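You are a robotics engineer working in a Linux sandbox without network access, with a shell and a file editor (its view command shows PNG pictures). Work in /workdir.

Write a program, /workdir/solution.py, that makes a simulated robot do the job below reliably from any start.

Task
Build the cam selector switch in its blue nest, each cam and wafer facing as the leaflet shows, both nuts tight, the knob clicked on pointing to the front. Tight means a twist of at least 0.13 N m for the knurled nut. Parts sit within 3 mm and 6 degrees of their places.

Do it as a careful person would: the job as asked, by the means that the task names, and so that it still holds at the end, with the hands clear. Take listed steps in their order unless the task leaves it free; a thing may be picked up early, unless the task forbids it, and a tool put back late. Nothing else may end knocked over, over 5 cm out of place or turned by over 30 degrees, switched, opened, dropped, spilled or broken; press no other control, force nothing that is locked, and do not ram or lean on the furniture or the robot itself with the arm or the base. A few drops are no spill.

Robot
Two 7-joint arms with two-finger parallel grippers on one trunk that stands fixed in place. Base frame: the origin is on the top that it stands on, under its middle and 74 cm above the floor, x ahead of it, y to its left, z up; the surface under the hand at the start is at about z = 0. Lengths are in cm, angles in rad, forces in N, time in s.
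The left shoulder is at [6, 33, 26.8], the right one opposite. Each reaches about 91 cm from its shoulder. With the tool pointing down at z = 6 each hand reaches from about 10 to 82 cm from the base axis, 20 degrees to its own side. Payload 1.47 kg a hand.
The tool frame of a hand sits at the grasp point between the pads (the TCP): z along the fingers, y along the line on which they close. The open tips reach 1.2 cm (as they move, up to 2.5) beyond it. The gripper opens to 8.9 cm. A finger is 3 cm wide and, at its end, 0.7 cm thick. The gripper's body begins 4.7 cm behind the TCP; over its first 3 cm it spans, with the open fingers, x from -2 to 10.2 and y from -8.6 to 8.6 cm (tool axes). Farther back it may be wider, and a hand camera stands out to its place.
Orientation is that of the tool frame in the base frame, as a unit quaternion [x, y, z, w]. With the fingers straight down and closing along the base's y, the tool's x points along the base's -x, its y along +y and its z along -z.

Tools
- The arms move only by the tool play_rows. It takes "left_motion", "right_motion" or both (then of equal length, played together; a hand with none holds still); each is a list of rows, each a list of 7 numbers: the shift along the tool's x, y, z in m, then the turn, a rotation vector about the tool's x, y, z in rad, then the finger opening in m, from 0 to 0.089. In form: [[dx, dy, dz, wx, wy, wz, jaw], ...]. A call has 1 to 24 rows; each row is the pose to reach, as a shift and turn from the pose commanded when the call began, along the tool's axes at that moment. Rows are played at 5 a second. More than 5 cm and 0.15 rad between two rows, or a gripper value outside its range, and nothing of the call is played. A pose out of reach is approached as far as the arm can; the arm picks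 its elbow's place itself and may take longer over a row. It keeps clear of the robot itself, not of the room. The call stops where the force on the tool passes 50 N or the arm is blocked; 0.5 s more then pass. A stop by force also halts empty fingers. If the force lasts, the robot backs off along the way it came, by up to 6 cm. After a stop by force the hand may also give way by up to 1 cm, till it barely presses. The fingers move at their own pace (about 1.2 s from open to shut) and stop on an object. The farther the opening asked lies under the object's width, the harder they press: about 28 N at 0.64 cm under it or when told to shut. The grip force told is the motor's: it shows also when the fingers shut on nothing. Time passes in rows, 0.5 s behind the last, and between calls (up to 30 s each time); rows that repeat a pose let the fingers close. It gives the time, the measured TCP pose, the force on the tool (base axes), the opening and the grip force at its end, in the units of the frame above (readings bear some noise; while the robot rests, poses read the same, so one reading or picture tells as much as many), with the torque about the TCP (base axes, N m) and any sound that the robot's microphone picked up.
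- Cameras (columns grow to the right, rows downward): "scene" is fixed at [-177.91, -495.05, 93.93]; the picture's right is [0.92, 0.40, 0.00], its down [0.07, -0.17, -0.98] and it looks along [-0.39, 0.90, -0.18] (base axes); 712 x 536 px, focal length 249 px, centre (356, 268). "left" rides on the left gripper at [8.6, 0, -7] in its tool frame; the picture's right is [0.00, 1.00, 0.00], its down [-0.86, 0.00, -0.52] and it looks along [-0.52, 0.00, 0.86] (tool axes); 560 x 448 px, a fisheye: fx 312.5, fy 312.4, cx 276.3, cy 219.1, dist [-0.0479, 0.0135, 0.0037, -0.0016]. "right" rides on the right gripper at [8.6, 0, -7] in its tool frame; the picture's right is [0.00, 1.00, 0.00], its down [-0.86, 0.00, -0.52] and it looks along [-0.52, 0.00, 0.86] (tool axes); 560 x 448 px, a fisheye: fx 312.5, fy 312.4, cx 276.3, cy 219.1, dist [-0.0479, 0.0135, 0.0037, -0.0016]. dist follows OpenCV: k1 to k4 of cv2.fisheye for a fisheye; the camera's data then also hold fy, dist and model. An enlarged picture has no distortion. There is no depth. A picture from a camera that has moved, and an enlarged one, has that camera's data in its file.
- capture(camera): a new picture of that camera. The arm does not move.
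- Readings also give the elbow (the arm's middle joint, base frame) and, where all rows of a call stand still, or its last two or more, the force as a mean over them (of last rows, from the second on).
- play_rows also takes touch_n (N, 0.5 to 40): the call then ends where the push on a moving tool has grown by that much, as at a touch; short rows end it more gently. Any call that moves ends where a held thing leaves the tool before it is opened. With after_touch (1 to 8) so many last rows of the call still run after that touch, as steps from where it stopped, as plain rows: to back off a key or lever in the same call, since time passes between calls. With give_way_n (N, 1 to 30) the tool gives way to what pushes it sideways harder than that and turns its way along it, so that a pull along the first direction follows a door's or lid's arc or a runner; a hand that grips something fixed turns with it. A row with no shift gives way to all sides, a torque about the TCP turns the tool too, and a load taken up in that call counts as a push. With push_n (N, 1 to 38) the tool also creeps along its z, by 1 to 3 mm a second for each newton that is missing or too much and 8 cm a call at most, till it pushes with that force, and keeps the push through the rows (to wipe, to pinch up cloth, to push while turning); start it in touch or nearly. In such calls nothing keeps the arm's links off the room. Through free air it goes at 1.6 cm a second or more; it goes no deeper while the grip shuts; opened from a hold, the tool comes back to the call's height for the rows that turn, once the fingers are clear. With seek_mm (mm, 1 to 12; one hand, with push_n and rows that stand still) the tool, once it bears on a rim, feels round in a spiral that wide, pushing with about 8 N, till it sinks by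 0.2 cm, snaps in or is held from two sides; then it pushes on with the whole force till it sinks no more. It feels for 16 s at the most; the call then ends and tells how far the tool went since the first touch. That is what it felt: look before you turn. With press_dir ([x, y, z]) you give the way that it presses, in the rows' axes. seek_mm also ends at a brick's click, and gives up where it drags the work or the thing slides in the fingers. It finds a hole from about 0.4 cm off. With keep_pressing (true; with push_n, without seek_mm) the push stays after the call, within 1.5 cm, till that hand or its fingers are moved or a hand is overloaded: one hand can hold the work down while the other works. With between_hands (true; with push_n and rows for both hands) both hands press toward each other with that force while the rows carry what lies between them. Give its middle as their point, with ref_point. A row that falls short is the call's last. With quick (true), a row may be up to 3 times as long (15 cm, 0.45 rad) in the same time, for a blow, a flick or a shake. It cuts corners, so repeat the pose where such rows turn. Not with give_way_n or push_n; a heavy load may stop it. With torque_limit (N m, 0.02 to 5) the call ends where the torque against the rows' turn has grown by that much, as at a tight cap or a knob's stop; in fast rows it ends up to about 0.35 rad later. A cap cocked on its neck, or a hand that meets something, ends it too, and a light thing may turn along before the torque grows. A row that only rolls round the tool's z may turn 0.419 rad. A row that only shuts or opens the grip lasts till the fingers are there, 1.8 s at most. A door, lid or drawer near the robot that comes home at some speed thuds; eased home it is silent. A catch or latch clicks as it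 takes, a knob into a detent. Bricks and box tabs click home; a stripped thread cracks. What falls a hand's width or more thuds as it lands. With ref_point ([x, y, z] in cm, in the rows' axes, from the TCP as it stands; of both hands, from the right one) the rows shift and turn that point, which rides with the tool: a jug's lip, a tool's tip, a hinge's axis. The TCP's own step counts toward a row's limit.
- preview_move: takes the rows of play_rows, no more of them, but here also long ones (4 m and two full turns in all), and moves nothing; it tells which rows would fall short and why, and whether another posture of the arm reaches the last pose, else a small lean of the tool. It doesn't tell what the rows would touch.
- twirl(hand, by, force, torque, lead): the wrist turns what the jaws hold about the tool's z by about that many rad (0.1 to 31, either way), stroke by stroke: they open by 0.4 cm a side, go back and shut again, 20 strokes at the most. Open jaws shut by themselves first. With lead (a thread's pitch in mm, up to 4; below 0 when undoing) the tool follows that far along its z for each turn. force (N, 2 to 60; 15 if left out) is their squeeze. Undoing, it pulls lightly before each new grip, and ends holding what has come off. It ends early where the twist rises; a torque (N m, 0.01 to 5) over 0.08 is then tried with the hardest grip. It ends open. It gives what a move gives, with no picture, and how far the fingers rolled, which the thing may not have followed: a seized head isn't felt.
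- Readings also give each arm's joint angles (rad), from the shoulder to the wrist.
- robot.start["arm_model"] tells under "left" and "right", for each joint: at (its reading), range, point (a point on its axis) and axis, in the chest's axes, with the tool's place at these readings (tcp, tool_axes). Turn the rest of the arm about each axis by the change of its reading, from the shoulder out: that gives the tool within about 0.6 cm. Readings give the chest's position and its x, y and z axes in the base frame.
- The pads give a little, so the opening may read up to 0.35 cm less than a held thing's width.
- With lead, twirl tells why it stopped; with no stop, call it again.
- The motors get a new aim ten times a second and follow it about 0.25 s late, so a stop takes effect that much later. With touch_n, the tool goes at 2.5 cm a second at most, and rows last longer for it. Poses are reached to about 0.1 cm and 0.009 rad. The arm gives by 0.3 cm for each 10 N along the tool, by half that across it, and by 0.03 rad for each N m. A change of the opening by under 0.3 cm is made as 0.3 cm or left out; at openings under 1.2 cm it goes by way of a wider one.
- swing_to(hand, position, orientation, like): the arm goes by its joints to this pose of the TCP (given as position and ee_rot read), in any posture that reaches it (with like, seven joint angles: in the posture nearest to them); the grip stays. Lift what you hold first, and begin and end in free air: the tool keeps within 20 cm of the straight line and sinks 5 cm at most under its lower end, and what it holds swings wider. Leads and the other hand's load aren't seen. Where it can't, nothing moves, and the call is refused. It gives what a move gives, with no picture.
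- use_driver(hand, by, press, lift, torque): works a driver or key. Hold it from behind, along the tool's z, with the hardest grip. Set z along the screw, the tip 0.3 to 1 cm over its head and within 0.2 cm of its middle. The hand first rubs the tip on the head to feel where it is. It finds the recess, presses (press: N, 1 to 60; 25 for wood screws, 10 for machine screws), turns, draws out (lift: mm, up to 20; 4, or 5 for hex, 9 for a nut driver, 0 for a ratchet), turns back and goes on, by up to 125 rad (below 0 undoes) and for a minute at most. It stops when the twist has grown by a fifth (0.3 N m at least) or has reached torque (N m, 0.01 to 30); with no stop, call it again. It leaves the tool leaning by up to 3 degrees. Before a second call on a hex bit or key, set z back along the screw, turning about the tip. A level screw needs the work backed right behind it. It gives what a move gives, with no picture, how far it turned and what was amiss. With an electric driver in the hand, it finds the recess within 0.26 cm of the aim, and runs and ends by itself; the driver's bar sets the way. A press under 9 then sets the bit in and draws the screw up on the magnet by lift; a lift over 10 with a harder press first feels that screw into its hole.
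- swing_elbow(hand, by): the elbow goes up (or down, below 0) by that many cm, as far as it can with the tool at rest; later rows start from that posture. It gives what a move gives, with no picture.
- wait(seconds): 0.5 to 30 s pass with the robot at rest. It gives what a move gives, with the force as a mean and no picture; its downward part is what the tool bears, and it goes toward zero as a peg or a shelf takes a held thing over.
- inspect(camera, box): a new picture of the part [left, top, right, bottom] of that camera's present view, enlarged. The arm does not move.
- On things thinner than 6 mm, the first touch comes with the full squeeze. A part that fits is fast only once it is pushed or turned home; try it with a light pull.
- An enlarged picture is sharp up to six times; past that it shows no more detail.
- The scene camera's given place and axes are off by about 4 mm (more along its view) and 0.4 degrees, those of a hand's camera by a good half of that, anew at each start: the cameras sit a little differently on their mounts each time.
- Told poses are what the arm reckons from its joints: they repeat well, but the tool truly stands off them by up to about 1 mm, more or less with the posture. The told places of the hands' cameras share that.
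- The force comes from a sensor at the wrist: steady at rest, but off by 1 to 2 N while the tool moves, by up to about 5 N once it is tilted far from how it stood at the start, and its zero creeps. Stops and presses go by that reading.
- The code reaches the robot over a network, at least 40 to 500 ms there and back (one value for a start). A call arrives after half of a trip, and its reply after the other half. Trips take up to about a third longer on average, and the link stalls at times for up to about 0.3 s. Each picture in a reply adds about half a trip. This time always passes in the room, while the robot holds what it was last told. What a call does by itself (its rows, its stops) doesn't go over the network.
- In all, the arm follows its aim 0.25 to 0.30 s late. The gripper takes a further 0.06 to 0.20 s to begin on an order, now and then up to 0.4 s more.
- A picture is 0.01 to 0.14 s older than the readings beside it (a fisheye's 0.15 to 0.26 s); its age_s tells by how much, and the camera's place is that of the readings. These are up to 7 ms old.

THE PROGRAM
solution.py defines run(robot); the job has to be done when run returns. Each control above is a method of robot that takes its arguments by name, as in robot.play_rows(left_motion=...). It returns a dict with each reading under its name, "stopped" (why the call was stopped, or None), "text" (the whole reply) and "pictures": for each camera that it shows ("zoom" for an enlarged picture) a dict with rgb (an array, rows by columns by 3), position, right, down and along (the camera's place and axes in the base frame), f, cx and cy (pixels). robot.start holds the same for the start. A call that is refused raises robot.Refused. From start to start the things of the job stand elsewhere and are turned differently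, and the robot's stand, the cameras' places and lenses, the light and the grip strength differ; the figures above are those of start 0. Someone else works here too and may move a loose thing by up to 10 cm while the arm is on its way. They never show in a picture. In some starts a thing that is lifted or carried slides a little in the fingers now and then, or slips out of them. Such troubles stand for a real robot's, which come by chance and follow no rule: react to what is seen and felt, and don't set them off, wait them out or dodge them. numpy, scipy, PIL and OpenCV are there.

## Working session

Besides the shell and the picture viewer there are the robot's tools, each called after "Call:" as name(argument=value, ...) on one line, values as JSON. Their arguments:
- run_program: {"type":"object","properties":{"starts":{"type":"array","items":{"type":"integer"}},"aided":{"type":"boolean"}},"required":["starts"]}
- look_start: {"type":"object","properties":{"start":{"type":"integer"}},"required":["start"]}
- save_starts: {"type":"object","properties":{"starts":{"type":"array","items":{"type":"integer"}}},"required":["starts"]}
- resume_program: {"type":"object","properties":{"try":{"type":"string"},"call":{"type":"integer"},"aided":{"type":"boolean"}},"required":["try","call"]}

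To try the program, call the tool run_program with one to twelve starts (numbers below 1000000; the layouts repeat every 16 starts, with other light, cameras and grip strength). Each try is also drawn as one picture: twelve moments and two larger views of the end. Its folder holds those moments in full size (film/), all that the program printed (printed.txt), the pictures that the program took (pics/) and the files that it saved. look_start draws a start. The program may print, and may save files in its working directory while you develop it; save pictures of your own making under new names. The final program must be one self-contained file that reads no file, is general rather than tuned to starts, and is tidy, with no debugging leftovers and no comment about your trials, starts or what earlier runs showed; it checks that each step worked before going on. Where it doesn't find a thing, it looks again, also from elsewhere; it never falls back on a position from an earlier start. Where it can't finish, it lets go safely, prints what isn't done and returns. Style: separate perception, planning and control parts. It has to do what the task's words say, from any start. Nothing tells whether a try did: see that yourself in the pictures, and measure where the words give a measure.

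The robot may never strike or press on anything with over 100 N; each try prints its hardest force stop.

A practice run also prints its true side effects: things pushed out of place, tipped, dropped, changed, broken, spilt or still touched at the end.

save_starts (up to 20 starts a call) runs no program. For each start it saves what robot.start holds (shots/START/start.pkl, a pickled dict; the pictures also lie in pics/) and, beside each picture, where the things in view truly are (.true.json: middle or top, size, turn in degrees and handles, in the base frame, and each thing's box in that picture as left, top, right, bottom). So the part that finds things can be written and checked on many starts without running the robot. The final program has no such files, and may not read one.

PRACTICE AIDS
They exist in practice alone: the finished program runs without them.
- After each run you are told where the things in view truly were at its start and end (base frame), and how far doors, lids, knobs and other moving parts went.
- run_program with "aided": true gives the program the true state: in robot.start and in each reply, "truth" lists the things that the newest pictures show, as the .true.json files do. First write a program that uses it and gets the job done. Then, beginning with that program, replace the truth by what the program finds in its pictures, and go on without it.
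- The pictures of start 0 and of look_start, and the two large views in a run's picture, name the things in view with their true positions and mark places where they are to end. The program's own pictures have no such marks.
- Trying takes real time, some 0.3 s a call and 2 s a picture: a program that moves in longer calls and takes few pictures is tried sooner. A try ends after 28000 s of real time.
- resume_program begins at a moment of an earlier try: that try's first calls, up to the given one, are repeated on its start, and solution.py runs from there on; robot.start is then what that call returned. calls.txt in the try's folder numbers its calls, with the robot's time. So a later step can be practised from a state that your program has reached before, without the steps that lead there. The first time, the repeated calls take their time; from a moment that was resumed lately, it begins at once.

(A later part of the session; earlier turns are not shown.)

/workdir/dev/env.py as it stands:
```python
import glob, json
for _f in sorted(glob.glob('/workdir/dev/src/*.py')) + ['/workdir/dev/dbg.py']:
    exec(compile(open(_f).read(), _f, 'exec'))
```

```bash
cd /workdir; cat dev/src/22_detect.py dev/src/24_scene.py
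```

```text
class Map:
    """Pictures laid over one another on a level plane; edges at that height reinforce each other."""

    def __init__(self, pictures, height, area, others=(), scale=8.0):
        self.origin, self.scale = np.array([area[0], area[2]], float), scale
        rows, columns = (int(np.ceil((area[k + 1] - area[k]) * scale / 4)) for k in (0, 2))
        coarse = (np.moveaxis(np.mgrid[:rows, :columns], 0, -1) * 4 + 1.5) / scale + self.origin
        points = at_height(coarse.reshape(-1, 2), height)
        size = (columns * 4, rows * 4)
        edges, colours = np.zeros(size[::-1], np.complex64), np.zeros(size[::-1] + (3,), np.float32)
        total = np.full(size[::-1], 1e-6, np.float32)
        for picture in pictures:
            rays = picture.pose[:3, 3] - points
            detail = picture.data["f"] * rays[:, 2] / (rays ** 2).sum(1)
            weight = (np.minimum(detail / 10, 1) ** 3 * picture.shows(points, others)).reshape(rows, columns)
            weight = cv2.resize(cv2.erode(weight.astype(np.float32), np.ones((3, 3))), size)
            if weight.max() < 0.02:
                continue
            flat = picture.sample(cv2.resize(picture.project(points).reshape(rows, columns, 2), size))
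            edges += weight * self._directions(flat)
            colours += weight[..., None] * flat
            total += weight
        self.edges, self.colours, self.seen = edges / (total + 0.02), colours / total[..., None], total > 0.02

    @staticmethod
    def _directions(flat):
        """Edge normals as complex numbers of twice their angle, of length 1 at clear edges."""
        smooth = cv2.GaussianBlur(np.log(flat + 25), (0, 0), 1.0)
        dx, dy = (cv2.Sobel(smooth, cv2.CV_32F, *order, scale=1 / 8) for order in ((0, 1), (1, 0)))
        xx, yy, xy = (dx * dx).sum(2), (dy * dy).sum(2), (dx * dy).sum(2)
        return (xx - yy + 2j * xy) / (xx + yy + 0.045 ** 2)

    def tint(self, pose, spots):
        """Redness, blueness and brightness at spots on a thing, less those of the bench round it."""
        def median(outline):
            cells = np.rint((apply(pose, at_height(outline, 0))[:, :2] - self.origin) * self.scale).astype(int)
            cells = tuple(np.clip(cells, 0, np.array(self.seen.shape) - 1).T)
            colours = self.colours[cells][self.seen[cells]] if self.seen[cells].any() else np.zeros((1, 3))
            return np.median(np.log(colours + 12) @ np.array([[1, -1, 0], [0, -1, 1], [1 / 3] * 3]).T, axis=0)

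        reach = np.linalg.norm(spots, axis=1).max()
        return median(spots) - median(np.r_[circle(reach + 1.5), circle(reach + 2.5), circle(reach + 3.5)])

    def match(self, points, tangents, weights, yaws, spacing):
        """Where an outline shows: its score and level pose at each peak; the best come first."""
        pad = int(np.linalg.norm(points, axis=1).max() * self.scale) + 2
        rows, columns = self.edges.shape
        size = [cv2.getOptimalDFTSize(n + pad) for n in (rows, columns)]
        spectrum = fft.fft2(self.edges, size)
        best, best_yaw = np.full((rows, columns), -np.inf, np.float32), np.zeros((rows, columns), np.float32)
        for yaw in yaws:
            cells = np.rint(points @ rot_z(yaw)[:2, :2].T * self.scale).astype(int)
            kernel = np.zeros(size, np.complex64)
            np.add.at(kernel, tuple(cells.T), -weights * (tangents * np.exp(1j * yaw)) ** 2)
            score = fft.ifft2(spectrum * fft.fft2(kernel).conj()).real[:rows, :columns]
            best_yaw[score > best] = yaw
            best = np.maximum(best, score)
        tops = np.argwhere((best == ndimage.maximum_filter(best, int(2 * spacing * self.scale) + 1)) & (best > 0.1))
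        peaks = [(best[tuple(c)], level(*(self.origin + c / self.scale), 0, best_yaw[tuple(c)])) for c in tops]
        return sorted(peaks, key=lambda peak: -peak[0])


@dataclass
class Look:
    """How a kind of thing is told from above."""
    top: float                 # the height of its upper outline
    period: float              # the turn after which that outline repeats; 0 if it is round
    spots: np.ndarray          # places on it that have its colour
    turns: int = 1             # how many yaws the outline leaves open


ENDS = np.array([(i * x, y) for i in SIDES for x in (2.75, 3.75) for y in (-1.6, -0.8, 0.8, 1.6)])
LOOKS = {"nest": Look(NEST_TOP, np.pi, circle(3.8)), "stand": Look(0.97, np.pi, ENDS[[1, 2, 9, 10]] * (0.87, 1)),
         "base": Look(DECK_TOP, np.pi, ENDS, 2), "wafer": Look(LAYER, np.pi, ENDS, 2),
         "plate": Look(PLATE_THICKNESS, np.pi, ENDS), "cam": Look(CAM_HEIGHT, 2 * np.pi, circle(0.8)),
         "knob": Look(KNOB_HEIGHT, 0, circle(1.2), 48), "nut": Look(NUT_HEIGHT, 0, circle(0.65))}

# By name: the kind, how many there are, and the tint against the bench with its usual scatter.
METAL = ((0.11, 0.2, 0.55), (0.15, 0.2, 0.35))
CATALOGUE = {"nest": ("nest", 1, ((-0.3, 0.6, 0.4), (0.25, 0.3, 0.4))),
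             "wafer": ("wafer", 4, ((0.34, 0.07, -0.1), (0.15, 0.2, 0.3))),
             "base": ("base", 1, METAL), "plate": ("plate", 1, METAL), "stand": ("stand", 1, METAL),
             "red cam": ("cam", 1, ((1.15, 0.08, 0.1), (0.4, 0.3, 0.4))),
             "yellow cam": ("cam", 1, ((0.18, -0.7, 0.45), (0.18, 0.4, 0.35))),
             "blue cam": ("cam", 1, ((-0.32, 0.8, 0.25), (0.25, 0.35, 0.4))),
             "green cam": ("cam", 1, ((-0.62, -0.34, 0.16), (0.25, 0.25, 0.4))),
             "knob": ("knob", 1, ((0.15, 0.19, -0.29), (0.18, 0.2, 0.35))),
             "nut": ("nut", 2, ((0.18, -0.25, 0.45), (0.18, 0.3, 0.3)))}
TALL = ("leaflet", "pillar", "pole")
BENCH = (0, 62, -76, 76)


@dataclass(eq=False)
class Thing:
    name: str
    kind: str
    pose: np.ndarray

    @property
    def shape(self):
        return SHAPES[self.kind]


def name_by_tint(kind, tint):
    """The name of that kind which suits the tint best, and its squared misfit."""
    misfits = {name: (((tint - usual) / scatter) ** 2).sum()
               for name, (own_kind, _, (usual, scatter)) in CATALOGUE.items() if own_kind == kind}
    return min(misfits.items(), key=lambda item: item[1])


def bodies(things, near=None, reach=np.inf):
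    """Shapes and poses of the things, or of those within reach of a pose."""
    return [(thing.shape, thing.pose) for thing in things
            if near is None or apart(thing.pose, near) < reach + thing.shape.radius]


def clearest(pictures, shape, pose, others, count=3):
    """The pictures that show the shape best."""
    points = apply(pose, shape.points[::max(1, len(shape.points) // 30)])
    worth = [p.shows(points, others).mean() ** 2 * p.data["f"] / np.linalg.norm(p.pose[:3, 3] - pose[:3, 3])
             for p in pictures]
    return [pictures[i] for i in np.argsort(worth)[::-1][:count] if worth[i] > 0.4 * max(worth)]


def edge_support(pictures, shape, pose, others):
    """How many of the shape's edge samples lie on edges in the pictures, less a third of them all."""
    support = 0.0
    for picture in pictures:
        _, pixels, normals = edge_samples(picture, shape, pose, others)
        if len(pixels):
            width = max(1.5, 0.08 * picture.data["f"] / np.linalg.norm(picture.pose[:3, 3] - pose[:3, 3]))
            offsets, weights = find_edges(picture, pixels, normals, 2 * width)
            support += ((weights * np.exp(-(offsets / width) ** 2)).max(1) - 1 / 3).sum()
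    return support


def best_turn(pictures, shape, pose, count, others=()):
    """Of so many yaws round the circle, the pose with the one that the pictures bear out best."""
    poses = [pose @ level(yaw=2 * np.pi * k / count) for k in range(count)]
    return max(poses, key=lambda turned: edge_support(pictures, shape, turned, others)) if count > 1 else pose


def overlap(thing, other):
    """Whether one of the things reaches over the middle of the other."""
    def covers(a, b):
        middle = apply(inverse(a.pose), b.pose[:3, 3])[:2]
        return (middle > a.shape.low[:2] - 0.3).all() and (middle < a.shape.high[:2] + 0.3).all()

    return covers(thing, other) or covers(other, thing)


def find_leaflet(pictures):
    """The leaflet's easel, by its straight front edge and the ends of that."""
    along = np.arange(-26, 26.01, 0.125)
    weights = np.where(np.abs(along) <= 21, 1.0, -1.0) / (42 * 8)
    chart = Map(pictures, 0.1, (30, 66, -60, 60))
    peaks = chart.match(np.c_[along, 0 * along], np.ones(len(along)), weights, np.arange(-2.1, -1.04, 0.008), 3)
    spots = np.array([(x, y) for x in np.linspace(-19, 19, 20) for y in (0.5, 1.0)])
    for score, pose in peaks:
        if score > 0.3 and (chart.tint(pose, spots) - chart.tint(pose, -spots))[2] > 0.25:
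            return Thing("leaflet", "leaflet", pose)
    return None


class Finder:
    """Finds things on the bench by their outlines and colours, and confirms them by their edges."""

    def __init__(self, pictures, area, known):
        self.pictures, self.area, self.known = pictures, area, list(known)
        self.screens = bodies(thing for thing in known if thing.kind in TALL)
        self.maps, self.peaks = {}, {}

    def _map(self, height):
        key = round(height * 2)
        if key not in self.maps:
            self.maps[key] = Map(self.pictures, height, self.area, self.screens)
        return self.maps[key]

    def _candidates(self, name):
        """Places with the outline and the colour of that thing, with their scores; the best come first."""
        kind = CATALOGUE[name][0]
        shape, look = SHAPES[kind], LOOKS[kind]
        chart = self._map(look.top)
        if kind not in self.peaks:
            top = shape.drawn & (np.abs(shape.points[:, 2] - look.top) < 0.03) & (np.abs(shape.tangents[:, 2]) < 0.01)
            yaws = np.arange(0, look.period, min(0.3 / shape.radius, 0.17)) if look.period else [0.0]
            peaks = chart.match(shape.points[top, :2], shape.tangents[top, :2] @ (1, 1j), 1 / top.sum(),
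                                yaws, 0.5 * shape.radius)[:40]
            self.peaks[kind] = [(score, pose, *name_by_tint(kind, chart.tint(pose, look.spots))) for score, pose in peaks]
        rated = [(score - 0.04 * misfit, pose) for score, pose, named, misfit in self.peaks[kind] if named == name]
        return sorted(rated, key=lambda candidate: -candidate[0])

    def _confirm(self, thing):
        others = bodies(self.known, thing.pose, 25)
        pictures = clearest(self.pictures, thing.shape, thing.pose, others)
        if not pictures:
            return 0.0
        fit = fit_lying(pictures, thing, others)
        thing.pose = fit.pose
        return fit.share

    def find(self, name, count, ruled_out=()):
        """Up to so many things of that name which are none of the known ones."""
        found = []
        for score, pose in self._candidates(name):
            if len(found) >= count or score < 0.15:
                break
            thing = Thing(name, CATALOGUE[name][0], pose)
            if not any(overlap(thing, other) for other in self.known):
                share = self._confirm(thing)
                log('   candidate', name, '%.2f %.2f' % (score, share), show(thing.pose))  # DBG
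                if share > 0.6 and all(other.name != name or apart(thing.pose, other.pose) > 0.6 for other in ruled_out):
                    found.append(thing)
                    self.known.append(thing)
        return found


def fit_lying(pictures, thing, others):
    """A close fit of a loose thing: flat on the bench or, if that matches less well, resting on something."""
    look = LOOKS[thing.kind]
    turn = 0.15 * bool(look.period or look.turns > 1)
    flat = level(*thing.pose[:2, 3], 0, yaw_of(thing.pose))
    fit = fit_pose(pictures, thing.shape, flat, (0.5, 0.5, 0.06, 0, 0, turn), 0.7, others)
    if fit.share < 0.85:
        leaning = fit_pose(pictures, thing.shape, thing.pose, (0.5, 0.5, 0.4, 0.1, 0.1, turn), 0.7, others)
        if leaning.share > fit.share + 0.1:
            fit = leaning
    turned = best_turn(pictures, thing.shape, fit.pose, look.turns, others)
    if abs(wrap(yaw_of(turned) - yaw_of(fit.pose))) > 0.1:
        fit = fit_pose(pictures, thing.shape, turned, (0.1, 0.1, 0.06, 0, 0, turn), 0.3, others)
    return fit


def fit_held(picture, thing, hold, others):
    """A fit of the thing in the fingers; hold is the tool's pose in its frame as last known."""
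    pivot = apply(hold, (0, 0, tip_reach(picture.opening) - 0.4))
    turn = 0.08 * (thing.kind != "nut")
    guess = picture.tool @ inverse(hold)
    fit = fit_pose([picture], thing.shape, guess, (0.15, 0.15, 0.1, 0.02, 0.02, turn), 0.4, others, pivot)
    if fit.share < 0.85:
        slid = fit_pose([picture], thing.shape, guess, (0.5, 0.5, 0.4, 0.15, 0.15, 2 * turn), 1.0, others, pivot)
        if slid.share > fit.share + 0.08:
            return slid
    return fit


class Scene:
    """What stands where: the fixed things, the loose parts, and the parts that are built in."""

    def __init__(self, shoulders):
        self.fixed = [Thing("pillar", "pillar", level(*place[:2])) for place in shoulders]
        self.fixed.append(Thing("pole", "pole", level()))
        self.loose, self.built, self.ruled_out = [], [], []

    @property
    def things(self):
        return self.fixed + self.loose + self.built

    def named(self, name):
        return [thing for thing in self.things if thing.name == name]

    def besides(self, *things):
        return [thing for thing in self.things if thing not in things]

    def find_furniture(self, pictures):
        """Adds the leaflet and the nest, whose front is the long side that faces the robot."""
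        if not self.named("leaflet"):
            self.fixed += filter(None, [find_leaflet(pictures)])
        if not self.named("nest"):
            for nest in Finder(pictures, BENCH, self.things).find("nest", 1):
                facing = np.cos(yaw_of(nest.pose) + np.pi / 2) > 0
                nest.pose = level(*nest.pose[:2, 3], 0, yaw_of(nest.pose) + np.pi * (not facing))
                self.fixed.append(nest)
        return bool(self.named("leaflet") and self.named("nest"))

    def find_parts(self, pictures, area=BENCH):
        """Finds the loose parts in the area anew, as far as the pictures show it."""
        def in_view(thing):
            x, y = thing.pose[:2, 3]
            reach, others = thing.shape.radius, bodies(self.fixed + self.built)
            inside = area[0] + reach < x < area[1] - reach and area[2] + reach < y < area[3] - reach
            corners = apply(thing.pose, thing.shape.corners)
            return inside and any(picture.shows(corners, others).mean() > 0.9 for picture in pictures)

        self.loose = [thing for thing in self.loose if not in_view(thing)]
        finder = Finder(pictures, area, self.things)
        for name, (_, count, _) in CATALOGUE.items():
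            if len(self.named(name)) < count:
                found = finder.find(name, count - len(self.named(name)), self.ruled_out)
                (self.fixed if name == "stand" else self.loose).extend(found)

    def move_anchor(self, anchor, pose):
        """Takes a new measurement of the empty nest, or of the base for all that is built on it."""
        change = pose @ inverse(anchor.pose)
        for thing in self.built or [anchor]:
            thing.pose = change @ thing.pose
```

```bash
cd /workdir; cat dev/src/30_kin.py dev/src/32_plan.py
```

```text
# ======================================================================================
# Planning
# ======================================================================================


class Kinematics:
    """One arm with its elbow up and its wrist unflipped: a ball shoulder, an offset elbow and an offset wrist."""

    UPPER, FORE, HAND = np.array([5.25, 0, 29.3]), np.array([-7.75, 0, 34.25]), np.array([-7.6, 0, 24.68])
    FLANGE = np.diag([-1.0, -1.0, 1.0])
    # Balls that cover the hand, as x, y, z in the tool frame and a radius.
    BALLS = np.array([(0, 0, 0, 2.2), (0, 4, -7, 4.8), (0, -4, -7, 4.8), (8.6, 0, -7, 2.8), (0, 0, -16, 5.0),
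                      (0, 0, -24.7, 5.5)])

    def __init__(self, start, hand):
        model = start["arm_model"][hand]
        self.shoulder = np.add(start["chest position"], model["point"][0])
        self.limits = np.array(model["range"])
        sense = np.sign(model["axis"][0][2])
        self.senses = np.array([sense, 1, sense, 1, sense, 1, sense])
        x, y, z = self.shoulder
        # The robot itself, with the other arm parked, as upright capsules: x, y, bottom, top and radius.
        self.body = np.array([(x, y, 0, z, 6), (x, y, z, z, 10), (0, 0, 0, 6, 5.5), (-3, 0, 0, 70, 3.5),
                              (x, -y, 0, z, 6), (x, -y, z, z, 13), (x, -y, z, z + 15, 10)])

    def forward(self, joints):
        """Elbows, wrists and tool poses for rows of joint angles."""
        angles = np.atleast_2d(joints) * self.senses
        turns = [rot_z(angles[:, 0])]
        for i in range(1, 7):
            turns.append(turns[-1] @ (rot_y if i % 2 else rot_z)(angles[:, i]))
        elbows = self.shoulder + turns[2] @ self.UPPER
        wrists = elbows + turns[3] @ self.FORE
        tools = np.tile(np.eye(4), (len(angles), 1, 1))
        tools[:, :3, :3], tools[:, :3, 3] = turns[6] @ self.FLANGE, wrists + turns[5] @ self.HAND
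        return elbows, wrists, tools

    def tool_at(self, joints):
        return self.forward(joints)[2][0]

    def clearance(self, joints):
        """How far the hand and the forearm stay from the rest of the robot, for rows of joint angles."""
        elbows, wrists, tools = self.forward(joints)
        hand = np.einsum("nij,kj->nki", tools[:, :3, :3], self.BALLS[:, :3]) + tools[:, None, :3, 3]
        balls = np.concatenate([hand, np.stack([wrists, (2 * wrists + elbows) / 3], 1)], 1)[:, :, None]
        across = np.linalg.norm(balls[..., :2] - self.body[:, :2], axis=-1)
        beyond = balls[..., 2] - np.clip(balls[..., 2], self.body[:, 2], self.body[:, 3])
        return (np.hypot(across, beyond) - self.body[:, 4] - np.r_[self.BALLS[:, 3], 5.5, 5.5][:, None]).min((1, 2))

    def postures(self, tool):
        """The postures that reach the tool pose, for a grid of angles of the last joint."""
        roll = np.linspace(-3.0, 3.0, 121)
        hand = tool[:3, :3] @ self.FLANGE @ rot_z(-roll)
        span = tool[:3, 3] - hand @ self.HAND - self.shoulder
        upper, fore = np.linalg.norm(self.UPPER), np.linalg.norm(self.FORE)
        cosine = ((span ** 2).sum(1) - upper ** 2 - fore ** 2) / (2 * upper * fore)
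        elbow = (np.arccos(np.clip(cosine, -1, 1)) + np.arctan2(self.UPPER[0], self.UPPER[2])
                 - np.arctan2(self.FORE[0], self.FORE[2]))
        in_fore, in_hand = rot_y(-elbow) @ self.UPPER + self.FORE, np.einsum("nji,nj->ni", hand, span)
        sine = -in_hand[:, 1] / in_fore[:, 0]
        turn = np.arcsin(np.clip(sine, -1, 1))
        bend = wrap(np.arctan2(in_fore[:, 0] * np.cos(turn), in_fore[:, 2]) - np.arctan2(in_hand[:, 0], in_hand[:, 2]))
        ball = hand @ rot_y(-bend) @ rot_z(-turn) @ rot_y(-elbow)
        solved = (np.abs(cosine) < 1) & (np.abs(sine) < 0.97) & (bend > -0.2)
        found = np.vstack([np.c_[np.arctan2(s * ball[:, 1, 2], s * ball[:, 0, 2]),
                                 s * np.arccos(np.clip(ball[:, 2, 2], -1, 1)),
                                 np.arctan2(s * ball[:, 2, 1], -s * ball[:, 2, 0]),
                                 elbow, turn, bend, roll][solved] for s in SIDES]) * self.senses
        return found[(self.margins(found).min(1) > 0.04) & (np.abs(found[:, [0, 2]]).max(1) < 2.6)]

    def margins(self, joints):
        return np.minimum(joints - self.limits[:, 0], self.limits[:, 1] - joints)

    def strain(self, joints):
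        """How awkward postures are: joints near their ends, a stretched or swung elbow, little room to the body."""
        wanted = np.array([0.5, 0.3, 0.5, 0.25, 0.3, 0.3, 0.4])
        cramped = (np.maximum(1 - self.margins(joints) / wanted, 0) ** 2).sum(1)
        elbows, wrists, _ = self.forward(joints)
        sideways = unit(np.cross(wrists - self.shoulder, (0, 0, 1)))
        swung = ((elbows - self.shoulder) * sideways).sum(1) / 10
        low = np.maximum(38 - elbows[:, 2], 0) / 5
        stretched = np.maximum(0.8 - joints[:, 3], 0) / 0.15
        wound = (joints[:, 0] ** 2 + joints[:, 2] ** 2) / 8
        room = self.clearance(joints)
        close = np.maximum(2 - room, 0) ** 2 + 100 * (room < -0.2)
        return 8 * cramped + swung ** 2 + low ** 2 + stretched ** 2 + wound + 1.5 * close

    def site_postures(self, tools, near):
        """Postures for the first tool pose from which the others follow smoothly, with costs; the best come first."""
        first = last = self.postures(tools[0])
        if not len(first):
            return []
        cost = self.strain(first)
        for tool in tools[1:]:
            following = self.postures(tool)
            if not len(following):
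                return []
            last = following[np.linalg.norm(last[:, None] - following, axis=2).argmin(1)]
            cost = np.maximum(cost, self.strain(last)) + 100 * (np.abs(last - first).max(1) > 1.1)
        cost = cost + 0.1 * np.abs(first - near).sum(1)
        chosen = []
        for i in np.argsort(cost):
            if cost[i] < 16 and all(np.abs(first[i] - other).max() > 0.6 for _, other in chosen):
                chosen.append((cost[i], first[i]))
        return chosen[:3]

    def raised_posture(self, azimuth, roll=0.0, reach=0.0):
        """The hand upright and high over the bench, at that bearing from the shoulder."""
        return np.array([azimuth * self.senses[0], reach - 0.45, 0, 2.3 - reach, 0, np.pi - 1.85, roll])

    def azimuth(self, joints):
        x, y, _ = self.forward(joints)[1][0] - self.shoulder
        return np.arctan2(y, x)


class Router:
    """Finds ways to a posture on which the hand and its load, given by their outline, stay clear."""

    FLOOR = 3.2                # the least height at which anything passes over the bench

    def __init__(self, kinematics, outline, things):
        self.kinematics, self.outline = kinematics, outline
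        self.leaflets = [thing for thing in things if thing.kind == "leaflet"]
        # What can be passed over, as upright cylinders: x, y, radius and top.
        self.humps = np.reshape([(*thing.pose[:2, 3], thing.shape.radius + 2,
                                  apply(thing.pose, thing.shape.corners)[:, 2].max() + 1.4)
                                 for thing in things if thing.kind not in TALL], (-1, 4))
        self.refused = []      # swings, as start and end, that the robot would not make

    def _headroom(self, tool):
        """How far the outline is above the least height at which it may pass that place."""
        points = apply(tool, self.outline)
        over = np.linalg.norm(points[:, None, :2] - self.humps[:, :2], axis=2) < self.humps[:, 2]
        return (points[:, 2] - (over * self.humps[:, 3]).max(1, initial=self.FLOOR)).min()

    def _meets_leaflet(self, points, margin):
        return any(thing.shape.distance(apply(inverse(thing.pose), points)).min() < margin for thing in self.leaflets)

    def low_way(self, start, end, first, last):
        """Tool poses from the first to the last that follow the swing between two postures, but as low as may be."""
        shares = np.linspace(0, 1, 20)
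        tools = self.kinematics.forward(start + shares[:, None] * (end - start))[2]
        errors = np.array([untwist(inverse(tools[0]) @ first), untwist(inverse(tools[-1]) @ last)])
        way = [tool @ twist(np.array([1 - share, share]) @ errors) for share, tool in zip(shares, tools)]
        heights = ndimage.maximum_filter1d([tool[2, 3] - self._headroom(tool) for tool in way], 3)
        way = [raised(tool, height - tool[2, 3]) for tool, height in zip(way, heights)]
        return None if self._meets_leaflet(np.vstack([apply(tool, self.outline) for tool in way]), 1.5) else way + [last]

    def _is_clear(self, start, end):
        if any(np.abs(start - a).max() < 0.25 and np.abs(end - b).max() < 0.05 for a, b in self.refused):
            return False
        joints = np.linspace(start, end, 24)
        _, wrists, tools = self.kinematics.forward(joints)
        path, room = tools[:, :3, 3], self.kinematics.clearance(joints)
        chord = path[-1] - path[0]
        nearest = path[0] + np.clip((path - path[0]) @ chord / (chord @ chord + 1e-9), 0, 1)[:, None] * chord
        return (np.linalg.norm(path - nearest, axis=1).max() < 17 and path[:, 2].min() > path[[0, -1], 2].min() - 3
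                and room.min() > min(2.0, room[0], room[-1]) - 0.3 and not self._meets_leaflet(wrists, 8)
                and not self._meets_leaflet(np.vstack([apply(tool, self.outline) for tool in tools]), 1)
                and min(map(self._headroom, tools)) > 1)

    def route(self, start, end):
        """The postures to swing to, one after another, or None."""
        if self._is_clear(start, end):
            return [end]
        first, last = self.kinematics.azimuth(start), self.kinematics.azimuth(end)
        stops = [start, end] + [self.kinematics.raised_posture(azimuth, roll)
                                for azimuth in (first, last, (first + last) / 2, 0.0)
                                for roll in (start[6], end[6], 0.0)]
        lengths = np.array([[1.5 + np.abs(a - b).max() + 0.2 * np.abs(a - b).sum() for b in stops] for a in stops])
        while True:
            distances, before = csgraph.dijkstra(lengths, indices=0, return_predecessors=True)
            if distances[1] > 999:
                return None
            chain = [1]
            while chain[0]:
                chain.insert(0, before[chain[0]])
            blocked = [(a, b) for a, b in zip(chain, chain[1:]) if not self._is_clear(stops[a], stops[b])]
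            if not blocked:
                return [stops[i] for i in chain[1:]]
            lengths[tuple(np.transpose(blocked))] = 1000


@dataclass
class Step:
    """One picture of the leaflet: a part and its seat, in the frame of the nest (the base) or of the base."""
    name: str
    seat: np.ndarray
    turns: int = 1             # in how many yaws round the circle it may go on


PLATE_SEAT = DECK_TOP + 4 * LAYER
STEPS = [Step("base", level(z=NEST_TOP))]
for layer, (colour, lobe) in enumerate([("red", -0.5), ("yellow", 1.0), ("blue", 0.5), ("green", 0.0)]):
    STEPS += [Step(f"{colour} cam", level(z=DECK_TOP + layer * LAYER, yaw=lobe * np.pi)),
              Step("wafer", level(z=DECK_TOP + layer * LAYER))]
STEPS += [Step("plate", level(z=PLATE_SEAT), 2),
          *[Step("nut", level(i * STUD_X, 0, PLATE_SEAT + PLATE_THICKNESS), 4) for i in SIDES],
          Step("knob", level(z=PLATE_SEAT + 1.56))]

# By kind: the highest and the lowest point over the seat's frame at which a part may catch on its way down,
# and how far above its seat it comes to rest by itself.
DESCENTS = {"base": (2.4, 2.4, 0), "cam": (SHAFT_TOP, SHAFT_TOP, 0), "wafer": (SHAFT_TOP, STUD_TOP, 0),
            "plate": (SHAFT_TOP, STUD_TOP, 0), "nut": (STUD_TOP, STUD_TOP, 0.55), "knob": (SHAFT_TOP, SHAFT_TOP, 0.1)}

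TRANSIT = 20.0                 # the TCP's height between places


@dataclass(eq=False)
class Grasp:
    hold: np.ndarray           # the tool's pose in the part's frame
    width: float
    lean: float
    cost: float

    @property
    def opening(self):
        return min(max(self.width + 1.0, 2.0), WIDEST)

    @property
    def release(self):
        return min(max(self.width + 0.5, 1.6), WIDEST)


# By kind, the grips: their yaws in degrees, the band of heights where the pads may bear, and a cost.
# At yaw 0 the fingers close along the part's y.
GRIPS = {"base": [((0,), SHAFT_TOP - 2.8, SHAFT_TOP - 0.3, 0), ((90,), STUD_TOP, SHAFT_TOP - 0.3, 3)],
         "cam": [((-30, -22.5, -7.5, 7.5, 22.5, 30), 0, CAM_HEIGHT, 0), ((90,), 0, CAM_HEIGHT, 4)],
         "wafer": [((0,), 0, LAYER, 0), ((90,), 0, LAYER, 5)],
         "plate": [((0,), 0, 0.83, 0), ((75, 90, 105), PLATE_THICKNESS + 0.05, 1.42, 3)],
         "nut": [(range(0, 180, 30), 0.15, NUT_HEIGHT, 0)],
         "knob": [((90,), 0.4, KNOB_HEIGHT, 0), ((40, 65, 115, 140), 0.4, KNOB_HEIGHT, 0.6)]}


def grasps_of(kind):
    """The ways to take a kind of part, upright or leaning, in the middle of the pads or off it."""
    grasps = []
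    for yaws, floor, top, cost in GRIPS[kind]:
        for yaw in np.radians([degrees + half for degrees in yaws for half in (0, 180)]):
            points = SHAPES[kind].cloud @ rot_z(yaw)
            across = points[(np.abs(points[:, 0]) < 1.5) & (points[:, 2] > floor), 1]
            width, middle = np.ptp(across), (across.min() + across.max()) / 2
            for lean, shift, tips in itertools.product(np.arange(-5, 7) / 10, (0, 0.45, -0.45, 0.9, -0.9), (0.2, 0.4)):
                height = floor + tips + 1.5 * abs(np.sin(lean)) - shift * np.sin(lean)
                hold = (level(yaw=yaw) @ level(0, middle, height) @ DOWN @ frame(rotation=rot_y(-lean))
                        @ level(-shift, 0, -tip_reach(width)))
                if top - height > 0.3:
                    risk = 6 * max(0, 0.8 - (top - height)) + 2 * tips + 15 * abs(lean) + 3 * abs(shift)
                    grasps.append(Grasp(hold, width, lean, cost + risk))
    return sorted(grasps, key=lambda grasp: grasp.cost)


GRASPS = {kind: grasps_of(kind) for kind in GRIPS}


def centred(hold, planned):
    """The tool's pose in a part's frame, once the closing fingers have drawn the part into their middle."""
    return hold @ level(y=hold[:3, 1] @ (planned[:3, 3] - hold[:3, 3]))


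def backed(tool, distance):
    return tool @ level(z=-distance)


def at_transit(tool):
    """The tool drawn back along its own axis to the height for travelling."""
    return backed(tool, max(0.0, TRANSIT - tool[2, 3]) / max(-tool[2, 2], 0.5))


class Room:
    """The space that the gripper takes as it comes in along its axis and closes or opens."""

    def __init__(self, width, opening):
        fingers = np.c_[finger_boxes(width), finger_boxes(opening)].reshape(-1, 2, 3, 2)
        others = np.reshape([PALM, CAMERA_BOX, WRIST_BOX], (-1, 3, 2))
        self.low = np.r_[fingers.min((1, 3)), others.min(2)]
        self.high = np.r_[fingers.max((1, 3)), others.max(2)]
        self.low[:, 2] = -22.0
        self.corners = np.array([corner for low, high in zip(self.low, self.high)
                                 for corner in itertools.product(*zip(low, high))])

    def _gaps(self, points):
        outside = np.maximum(self.low - points[:, None], points[:, None] - self.high)
        return (np.linalg.norm(np.maximum(outside, 0), axis=2) + np.minimum(outside.max(2), 0)).min(1)

    def _distance(self, tool, thing):
        gap = min(self._gaps(apply(inverse(tool) @ thing.pose, thing.shape.cloud)).min(),
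                  thing.shape.distance(apply(inverse(thing.pose) @ tool, self.corners)).min())
        return gap - 1.0 * (thing.kind == "leaflet")

    def nearest(self, tool, things):
        """The least distance to the bench and the things, and the thing at that distance."""
        rough = self._gaps(apply(inverse(tool), [apply(thing.pose, thing.shape.middle) for thing in things]))
        gaps = [(self._distance(tool, thing), thing) for thing, gap in zip(things, rough) if gap < thing.shape.extent + 1.5]
        return min(gaps + [(apply(tool, self.corners)[:, 2].min() + 0.25, None)], key=lambda gap: gap[0])


def release_height(room, tool, things):
    """How far above its pose the tool has to stay to let go clear of the things, and the gap it then has."""
    for lift in np.arange(0, 1.01, 0.1):
        gap = room.nearest(raised(tool, lift), things)[0]
        if gap > 0.12:
            return lift, gap
    return None, 0.0


@dataclass
class Transfer:
    arm: object
    part: Thing
    grasp: Grasp
    target: np.ndarray
    cost: float


class Planner:
    """Chooses the arm, the grasp and the way for each move of a part."""

    def __init__(self, scene, arms):
        self.scene, self.arms = scene, arms
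        self.failed = []       # (arm, tool pose) where an arm did not get on

    def site_cost(self, arm, tools, near, spins=False):
        """The cost of working at the last of the tool poses, and the posture for the first."""
        cost = 0.0
        for other, tool in self.failed:
            if other is arm and apart(tool, tools[-1]) < 3:
                cost += 1.5 + 12 * (np.abs(tool - tools[-1])[:3, :3].max() < 0.08)
        for strain, posture in arm.kinematics.site_postures(tools, near):
            rolled = np.c_[np.tile(posture[:6], (13, 1)), np.linspace(-3, 3, 13)]
            if not spins or arm.kinematics.clearance(rolled).min() > 1:
                return cost + strain, posture
        return np.inf, None

    def transfer(self, part, targets, dearest=70.0, steepest=1.0, spins=False):
        """The best way to bring the part to one of the target poses, or None; spins asks for room to roll there."""
        others, best = self.scene.besides(part), Transfer(None, part, None, None, dearest)
        for grasp in GRASPS[part.kind]:
            if grasp.cost > best.cost - 2:
                break
            if abs(grasp.lean) > steepest:
                continue
            pick = part.pose @ grasp.hold
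            starts = [(arm, *self.site_cost(arm, [at_transit(pick), pick], arm.joints)) for arm in self.arms]
            starts = [(arm, grasp.cost + cost + 0.7 * arm.parked, posture) for arm, cost, posture in starts]
            if min(cost for _, cost, _ in starts) > best.cost - 1:
                continue
            gap = Room(grasp.width, grasp.opening).nearest(pick, others)[0]
            for target in targets if gap > 0.08 else ():
                place = target @ grasp.hold
                lift, last_gap = release_height(Room(grasp.width, grasp.release), place, others)
                for arm, cost, posture in starts if lift is not None else ():
                    cost += 12 * (max(0, 0.4 - gap) + max(0, 0.4 - last_gap)) + 5 * lift
                    if cost < best.cost:
                        cost += self.site_cost(arm, [raised(place, TRANSIT - place[2, 3]), place], posture, spins)[0]
                    if cost < best.cost:
                        best = Transfer(arm, part, grasp, target, cost)
        return best if best.arm else None

    def free_places(self, part, near):
        """Poses for the part on open spots of the bench that both suit the arms and are near a pose."""
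        points = at_height(np.mgrid[18:42:1.5, -48:48.1:1.5].reshape(2, -1).T, 0.1)
        berths = {"pillar": 15.5 - part.shape.radius, "pole": 4, "leaflet": 3, "base": 3}
        room = np.min([thing.shape.distance(apply(inverse(flattened(thing.pose)), points) * (1, 1, 0) + (0, 0, 0.1))
                       - berths.get(thing.kind, 0) for thing in self.scene.besides(part)], axis=0) - part.shape.radius
        cost = 10 * np.maximum(4 - room, 0) + np.linalg.norm(points[:, :2] - near[:2, 3], axis=1)
        places = []
        for _ in range(2):
            spot = points[cost.argmin()]
            places += [level(*spot[:2], 0, yaw_of(near) + k * np.pi / 4) for k in (0, 1, -1, 2, -2, 3, -3, 4)]
            cost += 100 * (np.linalg.norm(points - spot, axis=1) < 10)
        return places

    def set_down_places(self, arm):
        """The poses in which the arm can set its load on the bench; the best come first."""
        rated = []
        for place in self.free_places(arm.load, arm.load_pose):
            tool = place @ arm.hold
            if Room(arm.grasp.width, arm.grasp.release).nearest(tool, self.scene.things)[0] > 0.1:
                rated.append((self.site_cost(arm, [at_transit(tool), tool], arm.joints)[0], place))
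        return [place for cost, place in sorted(rated, key=lambda pair: pair[0]) if cost < np.inf]

    def lying_on(self, part, target):
        """The loose things that take the room which the part needs at its target."""
        return [thing for thing in self.scene.loose if thing is not part and apart(thing.pose, target) < 12
                and part.shape.distance(apply(inverse(target) @ thing.pose, thing.shape.cloud)).min() < 0.3]

    def in_the_way(self, part):
        """The loose things that keep the fingers from the part."""
        nearest = [Room(grasp.width, grasp.opening).nearest(part.pose @ grasp.hold, self.scene.besides(part))
                   for grasp in GRASPS[part.kind][:24]]
        return list(dict.fromkeys(thing for gap, thing in nearest if gap < 0.1 and thing in self.scene.loose))
```

```bash
cd /workdir; cat dev/src/40_arm.py dev/dbg.py
```

```text
# ======================================================================================
# Control
# ======================================================================================


class Trouble(Exception):
    """A try at a step did not work; another one may."""


class Slip(Trouble):
    """A part got away from that arm."""

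    def __init__(self, message, arm):
        super().__init__(message)
        self.arm = arm


class Lost(Exception):
    """The job cannot be finished."""


class Arm:
    """Moves one arm and takes its camera's pictures."""

    def __init__(self, robot, hand, kinematics, scene):
        self.robot, self.hand, self.side = robot, hand, 1 if hand == "left" else -1
        self.kinematics, self.scene, self.partner = kinematics, scene, None
        self.lens = robot.start["pictures"][hand]
        self.correction = np.eye(4)        # the camera's true pose in its told one
        self.parked = self.heard_snap = False
        self.load = self.grasp = None      # the thing in the fingers, and how it was taken
        self.hold = None                   # the tool's pose in that thing's frame, as last measured
        self._read(robot.start)
        self.aim, self.jaw = self.tool, min(self.opening, WIDEST)

    @property
    def load_pose(self):
        return self.tool @ inverse(self.hold)

    def _read(self, reply):
        def own(name):
            return reply[f"{self.hand}_{name}"]

        self.tool = frame(own("position"), Rotation.from_quat(own("ee_rot")).as_matrix())
        self.joints, self.opening = np.array(own("joint angles")), own("finger_gap")
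        self.force, self.moment = np.array(own("force")), np.array(own("moment"))
        self.stopped = reply.get("stopped")
        sounds = [line for line in reply.get("text", "").splitlines() if line.startswith("heard")]
        self.heard_snap |= any("snap" in line or "click" in line for line in sounds)
        self.reply, self.sounds = reply, sounds  # DBG

    def _arrive(self, reply, goal):
        """Keeps the commanded pose as the reference for the next rows, unless the tool ended somewhere else."""
        self._read(reply)
        miss, give = untwist(inverse(goal) @ self.tool), 0.035 * np.linalg.norm(self.force)
        arrived = not self.stopped and np.linalg.norm(miss[:3]) < 0.6 + give and np.linalg.norm(miss[3:]) < 0.05
        log('    ', self.hand[0], 't %.1f' % self.reply['clock'], show(self.tool), 'miss', miss[:3], 'F', self.force, 'Mz', self.moment[2], 'gap', self.opening, self.stopped or ('' if arrived else 'NOT ARRIVED ' + self.reply['text'][:200].replace('\n', ' | ')), *self.sounds)  # DBG
        self.aim = goal if arrived else self.tool
        return arrived

    def _motion(self, rows):
        return {f"{self.hand}_motion": [[*map(float, np.r_[row[:3] / 100, row[3:]]), self.jaw / 100] for row in rows]}

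    def _play(self, rows, **options):
        return self._arrive(self.robot.play_rows(**self._motion(rows), **options), self.aim @ twist(rows[-1]))

    # ---- straight moves

    def follow(self, goals, step=3.0, rest=0, **options):
        """Goes through the poses, so many cm a row, and rests so many rows; tells whether it got to the last."""
        poses = [self.aim, *goals]
        legs = np.array([untwist(inverse(a) @ b) for a, b in zip(poses, goals)])
        lengths = np.maximum(np.linalg.norm(legs[:, :3], axis=1) / step, np.linalg.norm(legs[:, 3:], axis=1) / 0.13)
        marks = np.r_[0, np.cumsum(lengths + 1e-6)]
        places = np.interp(np.linspace(0, marks[-1], int(np.ceil(marks[-1])) + 1), marks, range(len(marks)))
        way = [poses[int(place)] @ twist(legs[int(place)] * (place % 1)) for place in places[1:-1]]
        way += [goals[-1]] * (1 + rest)
        return all(self._play([untwist(inverse(self.aim) @ pose) for pose in way[first:first + 24]], **options)
                   for first in range(0, len(way), 24))

    def move(self, goal, step=3.0, rest=0, **options):
        return self.follow([goal], step, rest, **options)

    def rise(self, height=TRANSIT):
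        """Draws the hand back along its axis to that height."""
        if self.aim[2, 3] < height - 0.5:
            self.move(backed(self.aim, (height - self.aim[2, 3]) / max(-self.aim[2, 2], 0.5)))

    def roll(self, angle, sink=0.0, **options):
        """Turns about the tool's axis while going so far along it."""
        count = max(1, int(np.ceil(abs(angle) / 0.4)))
        self._play([np.array([0, 0, sink, 0, 0, angle]) * (k + 1) / count for k in range(count)], **options)

    def roll_to(self, angle):
        """Turns till the last joint stands at that angle, counted about the tool's axis."""
        self.roll(angle - self.joints[6] * self.kinematics.senses[6])

    def set_jaw(self, opening):
        self.jaw = float(np.clip(opening, 0, WIDEST))
        self.move(self.aim, rest=1)

    def can_move(self, goals):
        """Whether straight moves through the goals stay in reach and clear of the robot itself."""
        rows = [untwist(inverse(self.aim) @ goal) for goal in goals]
        text = self.robot.preview_move(**self._motion(rows))["text"]
        if "every row is in reach" not in text: log('     preview', text[:300])  # DBG
        return "every row is in reach" in text

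    # ---- swings

    def _swing(self, posture, goal):
        try:
            reply = self.robot.swing_to(hand=self.hand, position=goal[:3, 3].tolist(), like=posture.tolist(),
                                        orientation=Rotation.from_matrix(goal[:3, :3]).as_quat().tolist())
        except self.robot.Refused:
            import sys; log('     swing refused', show(goal), self.joints, posture, str(sys.exc_info()[1])[:300])  # DBG
            return False
        log('     swing', posture, 'off', np.abs(posture - reply[self.hand + '_joint angles']).max().round(2))  # DBG
        return self._arrive(reply, goal)

    def _router(self):
        outline = Room(0, self.opening).corners
        if self.load:
            outline = np.r_[outline, apply(inverse(self.hold), self.load.shape.corners)]
        return Router(self.kinematics, outline, self.scene.things)

    def _swing_to(self, posture, goal):
        """Goes by clear swings to the tool pose, in that posture; tells whether it got there."""
        router = self._router()
        self.parked, self.stopped = False, None
        for _ in range(10):
            start = self.joints
            route = router.route(start, posture)
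            if route is None or self.stopped:
                log('     no route', start, posture, self.stopped)  # DBG
                break
            last = len(route) == 1
            if not self._swing(route[0], goal if last else self.kinematics.tool_at(route[0])):
                router.refused.append((start, route[0]))
            elif last:
                return True
        return False

    def travel(self, *goals):
        """Swings to the first pose, in a posture from which straight moves lead on through the others."""
        self.partner.park()
        self.rise()
        for _, posture in self.kinematics.site_postures(goals, self.joints):
            if self._swing_to(posture, goals[0]) and (len(goals) == 1 or self.can_move(goals[1:])):
                return True
            if self.stopped:
                break
        return False

    def carry(self, goal, onward):
        """Takes the load to a tool pose from which it can go on; low over the bench, where a fall does no harm."""
        for _, posture in self.kinematics.site_postures([goal, onward], self.joints):
            way = self._router().low_way(self.joints, posture, self.aim, goal)
            if way and self.can_move(way + [onward]):
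                return self.follow(way, step=2.5)
        print('DBG high carry', self.load.name)
        return self.travel(raised(goal, max(2.0, TRANSIT - goal[2, 3])), goal, onward) and self.move(goal)

    def park(self):
        """Takes the arm out to its side."""
        if not self.parked:
            self.rise()
            posture = self.kinematics.raised_posture(1.4 * self.side, reach=0.8)
            self.parked = self._swing_to(posture, self.kinematics.tool_at(posture))

    # ---- pictures

    def picture_from(self, data):
        return Picture(data, self.tool, self.opening, self.correction)

    def look(self):
        self.move(self.aim)
        return self.picture_from(self.robot.capture(camera=self.hand)["pictures"][self.hand])

    def zoom(self, points, border):
        """An enlarged picture of the square round these points."""
        local = apply(inverse(self.tool @ CAMERA_MOUNT @ self.correction), points)
        pixels = lens_pixels(self.lens, local)
        size = np.array(self.lens["rgb"].shape[1::-1])
        half = np.ptp(pixels, axis=0).max() / 2 + border * self.lens["f"] / np.linalg.norm(local.mean(0))
        half = np.clip(half, 45, size.min() / 2 - 1)
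        middle = np.clip((pixels.min(0) + pixels.max(0)) / 2, half, size - 1 - half)
        corners = [int(round(v)) for v in (*(middle - half), *(middle + half))]
        return self.picture_from(self.robot.inspect(camera=self.hand, box=corners)["pictures"]["zoom"])


import pickle as _pk
np.set_printoptions(precision=3, suppress=True, linewidth=160)
def keep(pic, name, **extra):
    _pk.dump(dict(data=pic.data, tool=pic.tool, opening=pic.opening, correction=inverse(pic.told) @ pic.pose, **extra), open(name + '.pkl', 'wb'))
def load(name):
    d = _pk.load(open(name, 'rb')); p = Picture(d['data'], d['tool'], d['opening'], d['correction']); p.extra = d; return p
def overlay(pic, items, others=(), scale=1):
    im = cv2.resize(pic.data['rgb'][:, :, ::-1].copy(), None, fx=scale, fy=scale, interpolation=cv2.INTER_CUBIC)
    for k, (shape, pose) in enumerate(items):
        pts, px, n = edge_samples(pic, shape, pose, others)
        for u in px:
            cv2.circle(im, tuple(((u + 0.5) * scale * 16 - 8).round().astype(int)), 14, [(255, 0, 255), (0, 255, 255), (255, 255, 0)][k % 3], -1, cv2.LINE_AA, 4)
    return im
def tile(ims, cols, path):
    h = max(i.shape[0] for i in ims); w = max(i.shape[1] for i in ims)
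    W = np.zeros((h * ((len(ims) + cols - 1) // cols), w * cols, 3), np.uint8)
    for k, i in enumerate(ims): W[k // cols * h:k // cols * h + i.shape[0], k % cols * w:k % cols * w + i.shape[1]] = i
    cv2.imwrite(path, W)
def show(pose):
    if pose[2, 2] < -0.3: pose = pose @ DOWN
    return '[%.3f %.3f %.3f | yaw %.2f tilt %.2f %.2f]' % (*pose[:3, 3], np.degrees(yaw_of(pose)), np.degrees(pose[0, 2]), np.degrees(pose[1, 2]))
import os as _os
_LOG = open('log.txt', 'w') if not _os.path.exists('/workdir/dev/env.py') or _os.getcwd() != '/workdir' else None
def log(*a):
    if _LOG: print(*a, file=_LOG, flush=True)
_SNAPS = [0]
def snap(name, pic, items, others=()):
    _SNAPS[0] += 1; name = 's%03d_%s' % (_SNAPS[0], name); log('     snap', name)
    oth = [o for o in others if not any(o[1] is i[1] for i in items)]
    im = cv2.resize(pic.data['rgb'][:, :, ::-1].copy(), None, fx=1, fy=1)
    for k, (shape, pose) in enumerate(items):
        pts, px, n = edge_samples(pic, shape, pose, [o for o in others if o[1] is not pose])
        for u in px: cv2.circle(im, tuple((u * 16).round().astype(int)), 14, [(255, 0, 255), (0, 255, 255), (255, 255, 0)][k % 3], -1, cv2.LINE_AA, 4)
    cv2.imwrite(name + '.jpg', im, [cv2.IMWRITE_JPEG_QUALITY, 92])
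    nm = {id(v): k for k, v in SHAPES.items()}
    keep(pic, name, items=[(nm[id(s)], p) for s, p in items], others=[(nm[id(s)], p) for s, p in others])
```

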